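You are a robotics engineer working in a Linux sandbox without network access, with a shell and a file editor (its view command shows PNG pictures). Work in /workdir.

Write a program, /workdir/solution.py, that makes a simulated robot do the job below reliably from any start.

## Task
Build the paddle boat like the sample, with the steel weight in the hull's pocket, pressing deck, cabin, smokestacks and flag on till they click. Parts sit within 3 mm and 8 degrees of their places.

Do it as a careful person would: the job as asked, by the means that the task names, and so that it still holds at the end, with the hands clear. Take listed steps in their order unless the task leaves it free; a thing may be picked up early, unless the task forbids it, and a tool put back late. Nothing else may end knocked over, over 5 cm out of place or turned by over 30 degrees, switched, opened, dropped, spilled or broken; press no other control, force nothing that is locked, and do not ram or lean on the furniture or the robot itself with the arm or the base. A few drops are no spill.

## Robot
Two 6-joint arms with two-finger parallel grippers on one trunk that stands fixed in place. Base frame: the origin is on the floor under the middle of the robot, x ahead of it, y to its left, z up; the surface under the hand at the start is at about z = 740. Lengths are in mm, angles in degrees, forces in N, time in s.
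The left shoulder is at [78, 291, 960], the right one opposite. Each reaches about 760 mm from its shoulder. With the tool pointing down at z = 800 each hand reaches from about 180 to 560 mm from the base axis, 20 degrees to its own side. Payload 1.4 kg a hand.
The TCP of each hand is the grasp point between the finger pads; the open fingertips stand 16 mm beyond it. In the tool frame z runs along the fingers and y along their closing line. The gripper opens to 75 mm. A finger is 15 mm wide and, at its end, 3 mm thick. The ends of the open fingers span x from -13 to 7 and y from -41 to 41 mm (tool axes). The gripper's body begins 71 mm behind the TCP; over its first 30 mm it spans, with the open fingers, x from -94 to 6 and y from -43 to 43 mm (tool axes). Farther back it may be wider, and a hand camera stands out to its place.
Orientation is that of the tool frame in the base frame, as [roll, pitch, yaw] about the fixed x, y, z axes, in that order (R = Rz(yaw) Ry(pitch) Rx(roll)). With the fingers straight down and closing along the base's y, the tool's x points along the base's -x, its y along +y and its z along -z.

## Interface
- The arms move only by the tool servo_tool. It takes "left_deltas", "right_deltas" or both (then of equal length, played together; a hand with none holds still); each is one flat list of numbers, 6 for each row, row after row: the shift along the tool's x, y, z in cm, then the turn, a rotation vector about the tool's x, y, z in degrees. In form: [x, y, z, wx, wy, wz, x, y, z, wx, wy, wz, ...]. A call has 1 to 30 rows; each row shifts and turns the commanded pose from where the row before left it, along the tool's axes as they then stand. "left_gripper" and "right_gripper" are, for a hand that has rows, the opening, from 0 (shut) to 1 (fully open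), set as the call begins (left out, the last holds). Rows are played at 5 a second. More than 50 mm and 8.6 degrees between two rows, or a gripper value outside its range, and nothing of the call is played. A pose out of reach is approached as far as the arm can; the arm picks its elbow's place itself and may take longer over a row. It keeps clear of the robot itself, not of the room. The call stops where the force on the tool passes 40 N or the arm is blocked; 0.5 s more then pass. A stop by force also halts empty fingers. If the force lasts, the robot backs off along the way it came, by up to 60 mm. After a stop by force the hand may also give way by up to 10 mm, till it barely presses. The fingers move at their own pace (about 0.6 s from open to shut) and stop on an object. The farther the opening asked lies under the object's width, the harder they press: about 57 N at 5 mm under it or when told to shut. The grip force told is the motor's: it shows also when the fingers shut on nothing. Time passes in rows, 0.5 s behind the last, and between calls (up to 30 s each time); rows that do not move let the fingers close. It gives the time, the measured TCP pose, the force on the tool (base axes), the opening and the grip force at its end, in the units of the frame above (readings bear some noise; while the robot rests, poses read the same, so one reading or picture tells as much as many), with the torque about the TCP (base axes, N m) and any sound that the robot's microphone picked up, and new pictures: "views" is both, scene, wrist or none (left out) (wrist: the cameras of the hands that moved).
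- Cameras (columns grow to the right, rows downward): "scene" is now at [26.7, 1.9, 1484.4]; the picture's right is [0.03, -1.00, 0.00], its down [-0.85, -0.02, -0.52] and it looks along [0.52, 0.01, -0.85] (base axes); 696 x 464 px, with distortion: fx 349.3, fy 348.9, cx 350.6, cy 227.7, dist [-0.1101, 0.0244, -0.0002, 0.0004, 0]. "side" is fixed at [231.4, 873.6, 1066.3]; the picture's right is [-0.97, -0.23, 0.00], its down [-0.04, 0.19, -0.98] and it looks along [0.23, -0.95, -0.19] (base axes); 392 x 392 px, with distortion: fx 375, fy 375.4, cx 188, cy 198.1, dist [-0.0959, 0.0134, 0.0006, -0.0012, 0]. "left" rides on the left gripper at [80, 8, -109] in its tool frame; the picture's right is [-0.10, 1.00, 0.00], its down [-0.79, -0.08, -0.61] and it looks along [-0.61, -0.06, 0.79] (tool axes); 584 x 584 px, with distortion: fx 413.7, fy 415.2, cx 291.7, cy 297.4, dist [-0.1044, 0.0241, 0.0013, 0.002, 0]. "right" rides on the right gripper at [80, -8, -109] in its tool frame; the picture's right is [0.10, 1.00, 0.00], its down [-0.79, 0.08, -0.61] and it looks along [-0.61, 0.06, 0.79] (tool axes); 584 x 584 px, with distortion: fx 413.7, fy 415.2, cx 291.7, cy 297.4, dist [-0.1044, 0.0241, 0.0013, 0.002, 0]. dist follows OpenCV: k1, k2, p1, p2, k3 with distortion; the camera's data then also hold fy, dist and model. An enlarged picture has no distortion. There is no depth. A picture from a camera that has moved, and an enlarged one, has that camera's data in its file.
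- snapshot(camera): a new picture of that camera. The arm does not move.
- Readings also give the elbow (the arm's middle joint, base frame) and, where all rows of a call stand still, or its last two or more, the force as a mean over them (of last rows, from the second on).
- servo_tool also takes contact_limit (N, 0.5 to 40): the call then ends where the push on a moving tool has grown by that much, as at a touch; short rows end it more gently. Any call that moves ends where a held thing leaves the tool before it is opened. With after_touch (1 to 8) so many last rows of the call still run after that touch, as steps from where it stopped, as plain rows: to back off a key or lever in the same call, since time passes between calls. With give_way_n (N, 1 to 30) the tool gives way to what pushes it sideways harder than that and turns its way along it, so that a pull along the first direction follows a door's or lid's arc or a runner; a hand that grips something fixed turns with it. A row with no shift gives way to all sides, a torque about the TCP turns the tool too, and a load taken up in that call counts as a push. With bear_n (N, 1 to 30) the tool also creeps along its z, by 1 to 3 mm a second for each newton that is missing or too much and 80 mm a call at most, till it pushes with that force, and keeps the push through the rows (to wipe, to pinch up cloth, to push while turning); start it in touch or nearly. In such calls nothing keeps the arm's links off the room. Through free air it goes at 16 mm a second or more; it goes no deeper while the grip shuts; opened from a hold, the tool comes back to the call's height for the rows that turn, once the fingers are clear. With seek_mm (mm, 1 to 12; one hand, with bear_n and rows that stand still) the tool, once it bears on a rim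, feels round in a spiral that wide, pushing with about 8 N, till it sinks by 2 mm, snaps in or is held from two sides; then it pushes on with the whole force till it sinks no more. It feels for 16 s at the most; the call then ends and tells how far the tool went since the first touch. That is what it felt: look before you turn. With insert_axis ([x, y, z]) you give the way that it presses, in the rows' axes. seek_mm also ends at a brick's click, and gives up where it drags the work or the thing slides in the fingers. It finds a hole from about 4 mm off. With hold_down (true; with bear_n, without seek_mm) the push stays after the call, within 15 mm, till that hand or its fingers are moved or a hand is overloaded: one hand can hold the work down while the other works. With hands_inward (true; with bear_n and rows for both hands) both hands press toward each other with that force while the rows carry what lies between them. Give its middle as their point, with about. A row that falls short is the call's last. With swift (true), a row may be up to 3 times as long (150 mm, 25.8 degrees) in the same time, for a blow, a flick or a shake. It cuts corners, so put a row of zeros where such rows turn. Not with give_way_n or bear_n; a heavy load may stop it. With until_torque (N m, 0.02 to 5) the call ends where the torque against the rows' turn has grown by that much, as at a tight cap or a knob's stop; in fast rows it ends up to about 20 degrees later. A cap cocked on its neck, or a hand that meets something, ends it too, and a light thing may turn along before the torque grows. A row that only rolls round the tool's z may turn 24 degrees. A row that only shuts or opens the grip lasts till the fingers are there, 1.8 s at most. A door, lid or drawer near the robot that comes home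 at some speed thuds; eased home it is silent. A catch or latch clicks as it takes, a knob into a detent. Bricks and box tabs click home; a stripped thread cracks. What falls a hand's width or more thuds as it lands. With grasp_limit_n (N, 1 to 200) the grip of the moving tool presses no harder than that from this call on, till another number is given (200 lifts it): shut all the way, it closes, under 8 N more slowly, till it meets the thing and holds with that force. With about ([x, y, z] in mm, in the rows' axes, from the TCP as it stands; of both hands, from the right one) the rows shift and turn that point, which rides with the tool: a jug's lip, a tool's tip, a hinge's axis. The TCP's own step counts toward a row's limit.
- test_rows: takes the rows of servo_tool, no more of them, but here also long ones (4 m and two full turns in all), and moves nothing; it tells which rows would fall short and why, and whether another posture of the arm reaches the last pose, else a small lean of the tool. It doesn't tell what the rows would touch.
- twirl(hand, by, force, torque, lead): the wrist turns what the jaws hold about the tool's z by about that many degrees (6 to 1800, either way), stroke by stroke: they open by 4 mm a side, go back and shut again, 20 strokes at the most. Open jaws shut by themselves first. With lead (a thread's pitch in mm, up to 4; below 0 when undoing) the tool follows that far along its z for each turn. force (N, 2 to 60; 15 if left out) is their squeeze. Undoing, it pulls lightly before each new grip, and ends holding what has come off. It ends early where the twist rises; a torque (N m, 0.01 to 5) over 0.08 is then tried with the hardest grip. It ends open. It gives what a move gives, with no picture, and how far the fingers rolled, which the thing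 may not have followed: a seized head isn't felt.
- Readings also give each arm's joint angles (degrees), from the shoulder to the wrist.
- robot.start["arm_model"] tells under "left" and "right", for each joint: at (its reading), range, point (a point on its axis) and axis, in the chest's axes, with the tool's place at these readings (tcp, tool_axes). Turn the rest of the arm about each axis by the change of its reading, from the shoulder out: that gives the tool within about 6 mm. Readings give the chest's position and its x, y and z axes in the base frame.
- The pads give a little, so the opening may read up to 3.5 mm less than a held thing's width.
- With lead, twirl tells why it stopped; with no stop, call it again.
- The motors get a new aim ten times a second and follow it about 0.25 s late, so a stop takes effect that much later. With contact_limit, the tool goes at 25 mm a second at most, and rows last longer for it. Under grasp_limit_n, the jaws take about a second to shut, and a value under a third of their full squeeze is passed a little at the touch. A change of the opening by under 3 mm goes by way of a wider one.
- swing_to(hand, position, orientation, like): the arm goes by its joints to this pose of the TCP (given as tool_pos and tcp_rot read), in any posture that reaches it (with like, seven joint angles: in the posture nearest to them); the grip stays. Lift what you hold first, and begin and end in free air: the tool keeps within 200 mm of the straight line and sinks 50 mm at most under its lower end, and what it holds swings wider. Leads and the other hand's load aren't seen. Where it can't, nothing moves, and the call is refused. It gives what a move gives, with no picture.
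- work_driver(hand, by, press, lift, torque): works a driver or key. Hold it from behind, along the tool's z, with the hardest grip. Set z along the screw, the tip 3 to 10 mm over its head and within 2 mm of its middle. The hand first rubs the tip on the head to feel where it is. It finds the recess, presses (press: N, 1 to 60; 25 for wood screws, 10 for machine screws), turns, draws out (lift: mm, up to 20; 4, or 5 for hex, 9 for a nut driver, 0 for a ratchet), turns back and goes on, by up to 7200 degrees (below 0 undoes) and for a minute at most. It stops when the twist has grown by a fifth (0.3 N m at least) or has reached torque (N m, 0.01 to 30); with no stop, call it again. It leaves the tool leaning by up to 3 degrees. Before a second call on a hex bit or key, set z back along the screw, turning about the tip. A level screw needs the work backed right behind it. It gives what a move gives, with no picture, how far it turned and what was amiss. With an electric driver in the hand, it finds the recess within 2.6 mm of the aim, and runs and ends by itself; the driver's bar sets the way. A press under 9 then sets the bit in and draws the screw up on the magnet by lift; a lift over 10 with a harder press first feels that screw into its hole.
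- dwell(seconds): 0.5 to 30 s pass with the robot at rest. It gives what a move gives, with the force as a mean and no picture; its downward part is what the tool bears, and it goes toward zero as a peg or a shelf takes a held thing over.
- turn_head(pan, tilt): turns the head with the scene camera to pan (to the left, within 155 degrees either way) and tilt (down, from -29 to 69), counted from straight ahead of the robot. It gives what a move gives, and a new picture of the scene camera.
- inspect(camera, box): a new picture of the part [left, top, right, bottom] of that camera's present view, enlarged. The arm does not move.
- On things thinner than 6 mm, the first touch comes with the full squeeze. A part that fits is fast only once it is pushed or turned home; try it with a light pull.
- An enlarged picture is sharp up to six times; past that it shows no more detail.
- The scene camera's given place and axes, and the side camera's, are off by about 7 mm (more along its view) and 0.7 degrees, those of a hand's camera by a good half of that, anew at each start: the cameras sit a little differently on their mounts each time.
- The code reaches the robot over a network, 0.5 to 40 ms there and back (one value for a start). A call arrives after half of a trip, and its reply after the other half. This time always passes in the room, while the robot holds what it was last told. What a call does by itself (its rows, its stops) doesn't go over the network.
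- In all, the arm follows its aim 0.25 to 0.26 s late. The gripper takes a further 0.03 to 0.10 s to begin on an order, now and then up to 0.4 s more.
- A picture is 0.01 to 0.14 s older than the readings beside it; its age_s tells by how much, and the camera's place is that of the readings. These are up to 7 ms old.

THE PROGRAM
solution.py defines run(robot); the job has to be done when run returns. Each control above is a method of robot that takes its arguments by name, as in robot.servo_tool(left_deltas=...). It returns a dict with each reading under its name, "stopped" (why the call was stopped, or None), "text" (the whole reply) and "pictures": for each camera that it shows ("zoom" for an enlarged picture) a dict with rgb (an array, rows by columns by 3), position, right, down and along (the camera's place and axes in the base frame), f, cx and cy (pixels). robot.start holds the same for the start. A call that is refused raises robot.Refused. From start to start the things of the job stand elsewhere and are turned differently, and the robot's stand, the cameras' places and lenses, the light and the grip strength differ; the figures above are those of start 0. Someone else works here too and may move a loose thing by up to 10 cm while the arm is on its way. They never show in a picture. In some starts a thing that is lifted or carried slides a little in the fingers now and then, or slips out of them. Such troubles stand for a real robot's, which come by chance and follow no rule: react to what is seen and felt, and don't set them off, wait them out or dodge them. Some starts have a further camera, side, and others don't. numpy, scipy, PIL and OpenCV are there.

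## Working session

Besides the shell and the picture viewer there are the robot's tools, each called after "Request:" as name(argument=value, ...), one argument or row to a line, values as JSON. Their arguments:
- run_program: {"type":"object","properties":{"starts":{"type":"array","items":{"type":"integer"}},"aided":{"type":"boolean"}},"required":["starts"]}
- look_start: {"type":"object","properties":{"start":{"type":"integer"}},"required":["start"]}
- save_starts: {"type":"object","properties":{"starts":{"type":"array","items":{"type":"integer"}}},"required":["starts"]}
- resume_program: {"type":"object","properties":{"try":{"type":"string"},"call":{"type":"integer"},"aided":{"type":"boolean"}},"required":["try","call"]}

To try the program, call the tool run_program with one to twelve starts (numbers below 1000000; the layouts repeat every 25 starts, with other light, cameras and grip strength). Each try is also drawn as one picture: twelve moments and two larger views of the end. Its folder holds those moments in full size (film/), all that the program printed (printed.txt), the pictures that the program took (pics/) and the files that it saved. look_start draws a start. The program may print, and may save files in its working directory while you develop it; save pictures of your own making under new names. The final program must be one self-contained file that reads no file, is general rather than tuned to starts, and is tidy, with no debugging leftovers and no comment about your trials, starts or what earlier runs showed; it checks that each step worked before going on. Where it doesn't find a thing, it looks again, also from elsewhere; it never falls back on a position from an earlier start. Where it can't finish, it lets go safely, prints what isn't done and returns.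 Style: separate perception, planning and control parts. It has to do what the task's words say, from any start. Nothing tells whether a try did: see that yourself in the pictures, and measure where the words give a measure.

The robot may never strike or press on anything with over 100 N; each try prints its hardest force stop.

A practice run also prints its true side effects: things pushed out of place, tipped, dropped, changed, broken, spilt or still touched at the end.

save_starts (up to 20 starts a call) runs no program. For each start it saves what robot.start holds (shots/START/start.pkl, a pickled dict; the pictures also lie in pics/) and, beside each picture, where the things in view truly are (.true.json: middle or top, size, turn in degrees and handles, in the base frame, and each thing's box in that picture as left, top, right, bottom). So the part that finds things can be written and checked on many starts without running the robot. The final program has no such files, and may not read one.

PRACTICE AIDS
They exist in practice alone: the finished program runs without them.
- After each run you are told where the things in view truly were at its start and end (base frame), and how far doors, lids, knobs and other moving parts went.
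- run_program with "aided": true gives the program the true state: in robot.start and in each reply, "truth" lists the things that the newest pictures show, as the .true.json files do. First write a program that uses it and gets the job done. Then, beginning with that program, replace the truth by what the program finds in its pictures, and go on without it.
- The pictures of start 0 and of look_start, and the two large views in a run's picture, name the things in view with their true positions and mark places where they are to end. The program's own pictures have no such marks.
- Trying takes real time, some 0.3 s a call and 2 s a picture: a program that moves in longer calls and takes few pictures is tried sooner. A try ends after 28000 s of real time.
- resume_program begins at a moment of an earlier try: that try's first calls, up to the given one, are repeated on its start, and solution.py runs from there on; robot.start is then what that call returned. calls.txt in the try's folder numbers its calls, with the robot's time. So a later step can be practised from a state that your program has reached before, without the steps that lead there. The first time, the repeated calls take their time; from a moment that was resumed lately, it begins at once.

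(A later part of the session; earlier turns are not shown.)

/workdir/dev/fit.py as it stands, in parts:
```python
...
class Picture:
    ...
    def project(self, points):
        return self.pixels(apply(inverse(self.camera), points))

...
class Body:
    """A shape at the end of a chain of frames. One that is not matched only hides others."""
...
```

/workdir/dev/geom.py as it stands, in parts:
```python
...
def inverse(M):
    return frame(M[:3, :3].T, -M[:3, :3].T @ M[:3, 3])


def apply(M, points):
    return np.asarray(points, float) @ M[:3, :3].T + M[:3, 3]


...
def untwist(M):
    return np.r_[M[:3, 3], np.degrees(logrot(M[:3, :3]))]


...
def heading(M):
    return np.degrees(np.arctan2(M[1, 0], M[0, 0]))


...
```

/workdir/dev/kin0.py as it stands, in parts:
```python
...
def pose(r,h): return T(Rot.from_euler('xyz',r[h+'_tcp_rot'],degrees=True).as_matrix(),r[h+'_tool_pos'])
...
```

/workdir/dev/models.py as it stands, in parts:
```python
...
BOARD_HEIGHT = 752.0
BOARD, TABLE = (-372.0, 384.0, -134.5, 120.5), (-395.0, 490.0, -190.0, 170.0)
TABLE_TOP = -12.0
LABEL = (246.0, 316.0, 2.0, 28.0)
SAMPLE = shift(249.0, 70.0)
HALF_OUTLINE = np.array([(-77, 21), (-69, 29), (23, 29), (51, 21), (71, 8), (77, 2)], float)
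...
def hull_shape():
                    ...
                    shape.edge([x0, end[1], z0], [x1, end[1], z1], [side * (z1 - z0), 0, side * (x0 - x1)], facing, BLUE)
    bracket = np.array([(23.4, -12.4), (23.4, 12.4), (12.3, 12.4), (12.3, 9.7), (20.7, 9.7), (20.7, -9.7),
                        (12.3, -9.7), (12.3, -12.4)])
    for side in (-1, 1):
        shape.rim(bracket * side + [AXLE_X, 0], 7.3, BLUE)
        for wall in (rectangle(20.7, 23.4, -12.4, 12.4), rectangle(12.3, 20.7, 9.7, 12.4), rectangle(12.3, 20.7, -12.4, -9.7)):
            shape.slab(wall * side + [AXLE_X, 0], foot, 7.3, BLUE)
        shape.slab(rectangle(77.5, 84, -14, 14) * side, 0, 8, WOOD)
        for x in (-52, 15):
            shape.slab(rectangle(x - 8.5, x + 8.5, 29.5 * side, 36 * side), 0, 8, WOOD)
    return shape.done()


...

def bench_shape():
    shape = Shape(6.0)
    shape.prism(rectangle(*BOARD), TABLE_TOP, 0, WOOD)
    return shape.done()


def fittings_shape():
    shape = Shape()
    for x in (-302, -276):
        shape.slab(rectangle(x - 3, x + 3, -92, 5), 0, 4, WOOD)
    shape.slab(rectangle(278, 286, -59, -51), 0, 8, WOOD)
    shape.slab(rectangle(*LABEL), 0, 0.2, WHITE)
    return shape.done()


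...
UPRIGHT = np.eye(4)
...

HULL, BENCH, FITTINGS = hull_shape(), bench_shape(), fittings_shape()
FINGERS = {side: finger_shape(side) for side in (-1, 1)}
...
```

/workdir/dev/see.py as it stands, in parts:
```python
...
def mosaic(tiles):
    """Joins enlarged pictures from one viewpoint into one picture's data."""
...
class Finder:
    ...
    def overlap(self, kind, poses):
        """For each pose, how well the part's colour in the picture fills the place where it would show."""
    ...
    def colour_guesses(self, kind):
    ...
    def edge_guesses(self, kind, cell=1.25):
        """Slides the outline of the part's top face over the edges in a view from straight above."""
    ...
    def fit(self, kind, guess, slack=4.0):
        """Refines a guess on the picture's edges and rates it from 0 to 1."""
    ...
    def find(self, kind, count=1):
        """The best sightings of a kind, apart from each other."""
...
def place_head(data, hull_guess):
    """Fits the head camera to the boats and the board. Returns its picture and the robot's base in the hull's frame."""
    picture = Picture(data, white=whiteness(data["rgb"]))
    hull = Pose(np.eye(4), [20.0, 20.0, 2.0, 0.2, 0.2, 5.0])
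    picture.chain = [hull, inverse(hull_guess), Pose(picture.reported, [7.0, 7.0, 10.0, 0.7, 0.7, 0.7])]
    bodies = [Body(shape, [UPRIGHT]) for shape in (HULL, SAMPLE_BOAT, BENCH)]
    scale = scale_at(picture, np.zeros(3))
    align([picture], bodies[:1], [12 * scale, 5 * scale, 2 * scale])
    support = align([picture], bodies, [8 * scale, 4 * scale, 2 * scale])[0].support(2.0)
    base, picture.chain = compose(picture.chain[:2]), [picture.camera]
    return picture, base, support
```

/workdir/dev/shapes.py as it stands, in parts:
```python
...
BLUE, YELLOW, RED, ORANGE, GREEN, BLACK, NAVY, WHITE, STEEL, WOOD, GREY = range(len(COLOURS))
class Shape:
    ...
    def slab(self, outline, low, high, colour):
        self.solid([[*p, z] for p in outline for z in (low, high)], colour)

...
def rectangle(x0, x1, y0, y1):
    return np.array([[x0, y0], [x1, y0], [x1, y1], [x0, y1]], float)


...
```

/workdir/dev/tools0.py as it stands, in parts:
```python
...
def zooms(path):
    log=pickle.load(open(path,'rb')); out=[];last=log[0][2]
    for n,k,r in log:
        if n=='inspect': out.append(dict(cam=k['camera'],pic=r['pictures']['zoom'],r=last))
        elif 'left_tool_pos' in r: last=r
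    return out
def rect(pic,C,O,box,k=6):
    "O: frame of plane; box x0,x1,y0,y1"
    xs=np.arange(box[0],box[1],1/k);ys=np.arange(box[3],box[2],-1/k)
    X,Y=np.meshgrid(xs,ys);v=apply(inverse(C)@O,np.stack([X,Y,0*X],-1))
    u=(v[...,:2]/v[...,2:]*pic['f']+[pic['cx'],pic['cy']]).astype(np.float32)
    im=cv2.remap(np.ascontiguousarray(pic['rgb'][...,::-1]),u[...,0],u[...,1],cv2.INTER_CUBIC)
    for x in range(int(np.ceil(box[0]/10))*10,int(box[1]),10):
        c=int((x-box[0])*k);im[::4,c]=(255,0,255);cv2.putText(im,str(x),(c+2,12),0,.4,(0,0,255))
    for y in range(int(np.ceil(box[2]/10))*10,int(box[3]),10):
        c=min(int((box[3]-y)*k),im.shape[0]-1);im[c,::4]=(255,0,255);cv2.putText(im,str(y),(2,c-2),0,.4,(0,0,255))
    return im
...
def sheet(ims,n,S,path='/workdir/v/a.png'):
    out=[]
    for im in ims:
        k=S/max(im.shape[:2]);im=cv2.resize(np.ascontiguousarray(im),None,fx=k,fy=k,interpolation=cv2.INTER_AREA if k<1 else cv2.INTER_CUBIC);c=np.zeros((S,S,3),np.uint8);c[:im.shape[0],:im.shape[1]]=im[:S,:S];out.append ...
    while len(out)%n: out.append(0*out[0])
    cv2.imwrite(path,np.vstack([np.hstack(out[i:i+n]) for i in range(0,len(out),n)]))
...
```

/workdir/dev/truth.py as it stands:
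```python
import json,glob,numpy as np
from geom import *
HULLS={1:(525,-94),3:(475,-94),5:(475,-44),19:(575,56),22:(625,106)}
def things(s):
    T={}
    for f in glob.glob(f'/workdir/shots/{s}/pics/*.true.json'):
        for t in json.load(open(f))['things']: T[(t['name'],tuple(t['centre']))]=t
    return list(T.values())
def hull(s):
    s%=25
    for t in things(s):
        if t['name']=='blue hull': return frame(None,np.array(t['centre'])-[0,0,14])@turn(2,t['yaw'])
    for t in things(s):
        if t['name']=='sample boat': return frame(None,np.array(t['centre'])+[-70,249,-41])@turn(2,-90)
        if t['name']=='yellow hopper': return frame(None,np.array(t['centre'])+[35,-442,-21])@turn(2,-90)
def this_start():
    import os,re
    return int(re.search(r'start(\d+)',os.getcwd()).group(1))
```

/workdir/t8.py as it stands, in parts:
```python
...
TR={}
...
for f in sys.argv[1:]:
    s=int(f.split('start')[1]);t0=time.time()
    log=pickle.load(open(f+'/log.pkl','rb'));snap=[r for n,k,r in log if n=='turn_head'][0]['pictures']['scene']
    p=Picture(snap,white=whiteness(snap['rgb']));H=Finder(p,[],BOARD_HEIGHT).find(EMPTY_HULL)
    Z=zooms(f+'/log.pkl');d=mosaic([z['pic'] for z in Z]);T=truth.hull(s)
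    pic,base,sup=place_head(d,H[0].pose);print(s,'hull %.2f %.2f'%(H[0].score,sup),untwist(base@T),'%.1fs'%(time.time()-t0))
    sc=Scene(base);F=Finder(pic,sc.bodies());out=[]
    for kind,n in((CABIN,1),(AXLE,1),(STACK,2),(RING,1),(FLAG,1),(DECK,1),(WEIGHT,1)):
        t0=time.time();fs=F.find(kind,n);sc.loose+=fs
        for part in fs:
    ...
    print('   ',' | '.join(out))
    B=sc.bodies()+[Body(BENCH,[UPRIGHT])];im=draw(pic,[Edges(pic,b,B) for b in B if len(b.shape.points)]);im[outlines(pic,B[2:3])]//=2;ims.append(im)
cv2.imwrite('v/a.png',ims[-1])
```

View /workdir/v/a.png

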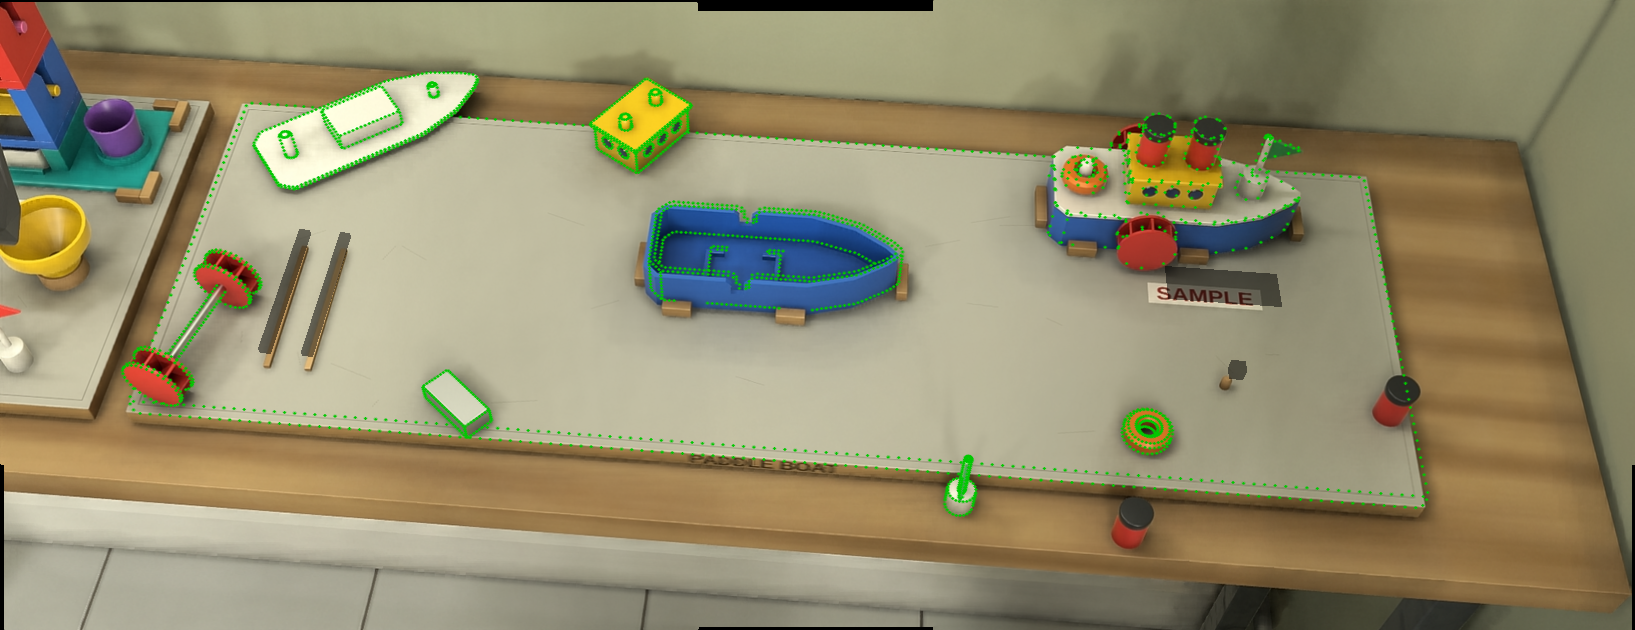

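```bash
cd /workdir && sed -i 's/for shape in (HULL, SAMPLE_BOAT, BENCH)\]/for shape in (HULL, SAMPLE_BOAT)]/' dev/see.py && cat > t9.py <<'E'
exec(open('/workdir/dev/tools0.py').read())
from see import *
import truth
ims=[]
for s in (47,40):
    f=f'runs/008_start{s}'
    Z=zooms(f+'/log.pkl');d=mosaic([z['pic'] for z in Z]);T=truth.hull(s)
    pic,base,sup=place_head(d,T);print(sup,untwist(base@T))
    ims.append(rect(dict(d,cx=d['cx']-.5,cy=d['cy']-.5),pic.camera,np.eye(4),(-420,420,-200,190),k=2.1))
for im in ims: im[:]=im
cv2.imwrite('v/a.png',np.vstack(ims))
E
sed -i 's/for x in range(int(np.ceil(box\[0\]\/10))\*10,int(box\[1\]),10):/for x in range(int(np.ceil(box[0]\/50))*50,int(box[1]),50):/; s/for y in range(int(np.ceil(box\[2\]\/10))\*10,int(box\[3\]),10):/for y in range(int(np.ceil(box[2]\/50))*50,int(box[3]),50):/' dev/tools0.py; python t9.py
```

```text
0.9382030568250076 [ 0.61 -7.9   0.14 -0.   -0.01 -0.26]
0.8973000160552056 [ 6.67  3.12 -0.32  0.06  0.07 -0.08]
```

View /workdir/v/a.png

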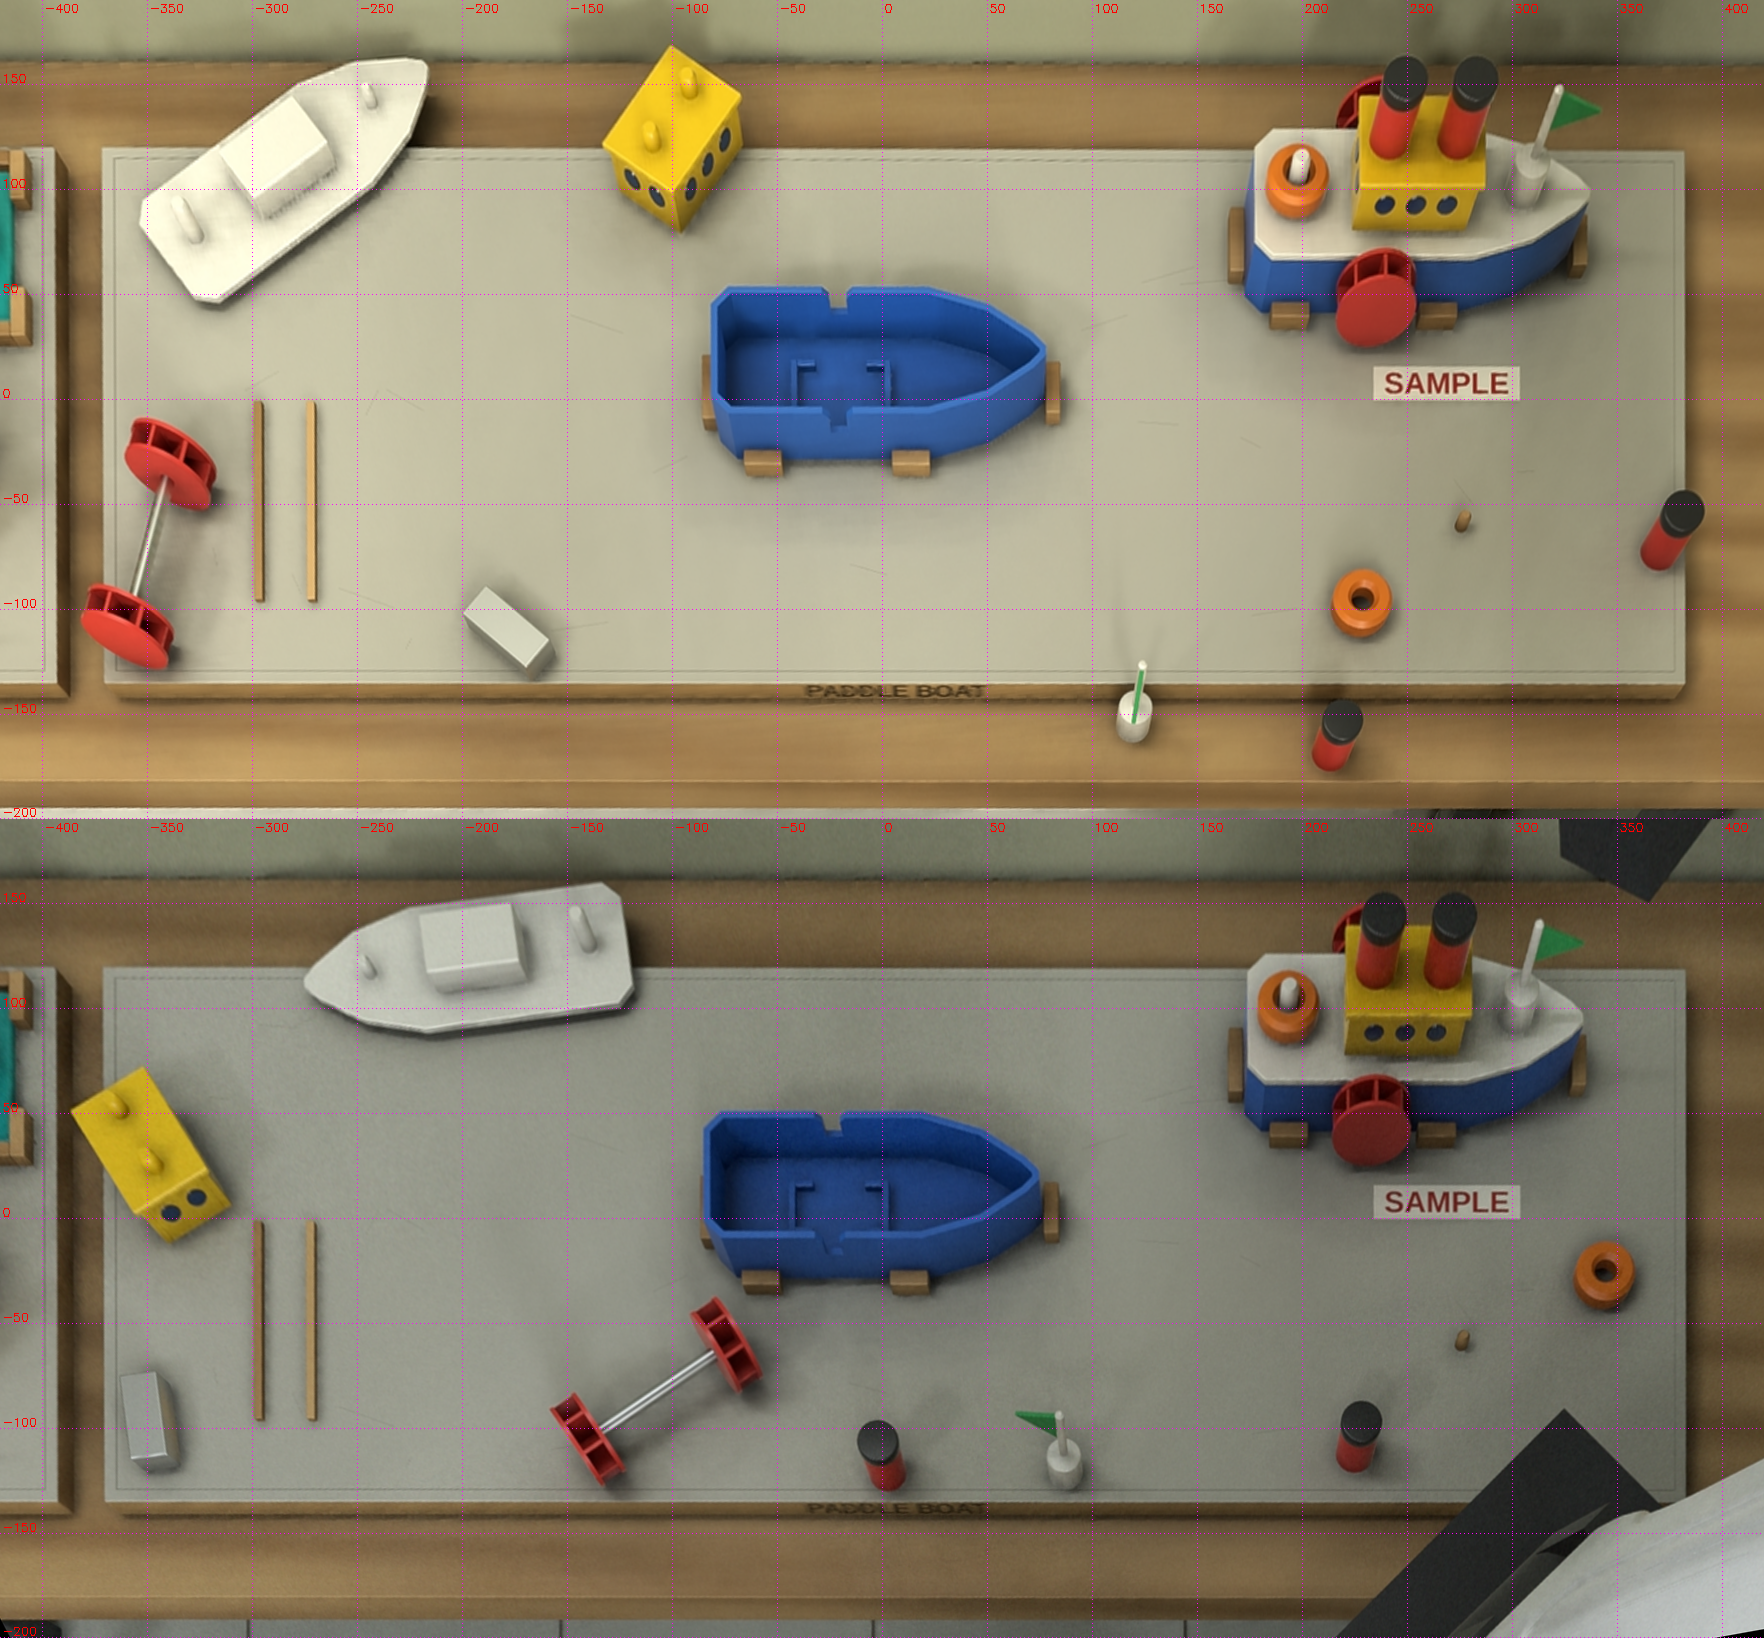

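```bash
cd /workdir && python - <<'E'
s=open('dev/models.py').read()
a=s.index('def bench_shape');b=s.index('def fittings_shape')
s=s[:a]+s[b:]
s=s.replace("HULL, BENCH, FITTINGS = hull_shape(), bench_shape(), fittings_shape()","HULL, FITTINGS = hull_shape(), fittings_shape()")
s=s.replace("for x in (-302, -276):\n        shape.slab(rectangle(x - 3, x + 3, -92, 5), 0, 4, WOOD)","for x in (-296, -272):\n        shape.slab(rectangle(x - 2.5, x + 2.5, -97, -3), 0, 3, WOOD)")
s=s.replace("rectangle(278, 286, -59, -51), 0, 8","rectangle(272, 279, -63, -56), 0, 7").replace("LABEL = (246.0, 316.0, 2.0, 28.0)\n","").replace("rectangle(*LABEL)","rectangle(233, 305, -1, 17)")
s=s.replace("(-372.0, 384.0, -134.5, 120.5), (-395.0, 490.0, -190.0, 170.0)","(-371.0, 383.0, -135.0, 119.5), (-393.0, 490.0, -178.0, 170.0)").replace("for x in (-52, 15):","for x in (-56, 14):").replace("rectangle(x - 8.5, x + 8.5, 29.5 * side, 36 * side)","rectangle(x - 9, x + 9, 29.5 * side, 36.5 * side)")
open('dev/models.py','w').write(s)
s=open('t8.py').read().replace("+[Body(BENCH,[UPRIGHT])]","")
s=s.replace("t0=time.time();fs=F.find(kind,n)","t0=time.time()\n        if kind.name in DBG:\n            for g in (F.colour_guesses(kind) if kind.spot else F.edge_guesses(kind)):\n                q=F.fit(kind,g);print('      ',apply(T,q.middle),'%.0f %.0f  %.2f'%(heading(g),np.degrees(np.arccos(q.pose[2,2])),q.score),F.overlap(kind,[g,q.pose]) if kind.spot else '')\n        fs=F.find(kind,n)").replace("ims=[]","import os;DBG=os.environ.get('DBG','');ims=[]")
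open('t8.py','w').write(s)
E
DBG="smokestack steel weight" python t8.py runs/008_start{27,41,43,38}
```

```text
27 hull 0.91 0.86 [-1.77 -9.82  0.07 -0.05  0.07  0.19] 1.5s
       [ 343.52 -223.17  761.29] -75 89  0.25 [0.38 0.38]
       [ 343.35 -224.15  761.29] -60 89  0.25 [0.38 0.38]
       [ 345.09 -221.25  761.29] -90 89  0.25 [0.38 0.38]
       [ 145.54 -424.69  757.55] 42 0  0.39 
       [749.41 -27.48 745.6 ] 90 0  0.40 
       [744.4  -25.44 745.58] 96 0  0.35 
       [729.13 -14.09 745.5 ] 96 0  0.23 
       [ 142.44 -421.25  761.07] 42 89  0.71 
       [756.32 -49.06 749.02] 96 90  0.32 
       [ 107.69 -370.48  758.04] 131 72  0.54 
       [719.52  -9.48 749.04] 96 90  0.15 
    cabin 0.81 e[0 1 0] y-0 t0/0 0.4s |  axle 0.59 e[-7  0  5] y-176 t0/13 0.3s | MISS smokestack |  ring 0.83 e[0 1 0] y-0 t0/0 0.1s | flag 0.81 e[0 0 0] y-1 t0/0 0.4s | deck 0.95 e[0 0 0] y0 t1/0 0.8s | eight 0.71 e[-458 -161    8] y-21 t89/21 1.2s
41 hull 0.90 0.88 [-1.19  0.88 -0.19  0.07  0.05  0.74] 1.8s
       [ 458.01 -328.44  761.29] 180 89  0.34 [0.55 0.56]
       [ 452.46 -334.81  761.27] -75 89  0.37 [0.54 0.57]
       [ 454.92 -335.34  761.32] -60 89  0.35 [0.53 0.54]
       [ 452.81 -244.32  761.21] -120 89  0.39 [0.49 0.56]
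       [ 458.38 -242.46  761.29] -165 89  0.32 [0.49 0.51]
       [ 453.35 -248.8   761.26] -75 89  0.33 [0.49 0.52]
       [420.33  12.94 745.43] 168 0  0.44 
       [645.62 357.8  745.59] 90 0  0.28 
       [627.19 355.9  745.51] 90 0  0.20 
       [636.57 358.04 745.58] 90 0  0.20 
       [419.83  11.58 748.97] 162 90  0.47 
       [669.39 352.32 748.98] 96 90  0.36 
       [615.46 354.61 749.07] 96 90  0.24 
       [617.62 355.14 748.96] 96 90  0.25 
    cabin 0.79 e[0 0 0] y-0 t0/0 0.6s |  axle 0.73 e[-1 -1  0] y-179 t0/0 0.2s | MISS smokestack |  ring 0.86 e[ 0 -1  0] y0 t0/0 0.1s | flag 0.85 e[0 0 0] y-0 t0/0 0.4s | deck 0.88 e[0 0 0] y-0 t0/0 0.7s | MISS steel weight
43 hull 0.93 0.92 [ 3.66  9.79 -0.19  0.19  0.11 -0.14] 1.1s
       [ 405.73 -328.41  761.31] -75 89  0.32 [0.51 0.52]
       [ 410.5  -322.09  761.31] 180 89  0.33 [0.51 0.52]
       [ 404.1  -327.22  761.27] -90 89  0.34 [0.51 0.54]
       [370.83 -16.06 761.3 ] -105 89  0.23 [0.34 0.34]
       [371.04 -18.92 761.31] -75 89  0.23 [0.34 0.34]
       [370.63 -17.69 761.31] -90 89  0.24 [0.34 0.35]
       [321.34  65.48 745.5 ] 162 0  0.26 
       [547.28 406.6  745.47] 90 0  0.34 
       [544.5 406.6 745.5] 90 0  0.34 
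       [523.02 404.52 745.51] 90 0  0.20 
       [319.02  64.79 748.95] 168 90  0.64 
       [569.55 400.94 748.98] 96 90  0.36 
       [517.81 403.77 749.05] 96 90  0.26 
       [545.35 405.03 749.01] 84 90  0.26 
    cabin 0.88 e[ 0 -1  0] y-0 t0/0 0.5s |  axle 0.83 e[ 0 -1 -1] y180 t9/9 0.2s | MISS smokestack |  ring 0.77 e[0 0 0] y-0 t0/0 0.1s | flag 0.95 e[-1  1  0] y1 t0/0 0.5s | deck 0.89 e[-1  0 -1] y-1 t18/19 0.8s | eight 0.64 e[ 0 -1  0] y1 t90/90 1.2s
38 hull 0.92 0.89 [-8.75 -1.8  -0.55  0.22 -0.    0.67] 1.5s
       [ 352.73 -295.5   761.25] -90 89  0.33 [0.46 0.49]
       [ 351.74 -296.83  761.25] -75 89  0.34 [0.46 0.49]
       [ 354.63 -294.49  761.27] -105 89  0.31 [0.46 0.48]
       [514.03 -70.8  745.45] 0 0  0.62 
       [816.08 -95.92 745.5 ] 90 0  0.27 
       [808.65 -88.17 745.53] 90 0  0.20 
       [802.73 -85.11 745.51] 96 0  0.23 
       [ 142.69 -430.56  749.05] 42 89  0.71 
       [ 827.4  -118.37  748.99] 90 90  0.34 
       [ 825.85 -117.03  749.14] 84 90  0.22 
       [ 822.75 -110.06  749.14] 84 90  0.27 
    cabin 0.86 e[0 0 0] y-0 t0/0 0.6s |  axle 0.91 e[0 0 0] y-0 t0/0 0.2s | MISS smokestack |  ring 0.87 e[0 1 0] y-0 t0/0 0.1s | flag 0.84 e[0 1 0] y2 t0/0 0.4s | deck 0.89 e[1 0 0] y0 t0/0 0.8s | eight 0.71 e[-372 -361    4] y46 t89/0 1.3s
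```

```bash
cd /workdir && cat > t10.py <<'E'
exec(open('t8.py').read().split('import os')[0])
import glob
ims=[]
for f in sorted(glob.glob('runs/008_start*')):
    s=int(f.split('start')[1]);Z=zooms(f+'/log.pkl');d=mosaic([z['pic'] for z in Z]);T=truth.hull(s)
    pic,base,sup=place_head(d,T);t=[t for t in TR[s%25] if 'weight' in t[0]][0]
    u=pic.project(apply(inverse(T),t[1])).astype(int);ims.append(pic.rgb[u[1]-60:u[1]+60,u[0]-60:u[0]+60,::-1])
sheet(ims,5,300)
E
python t10.py
```

```text
(no output)
```

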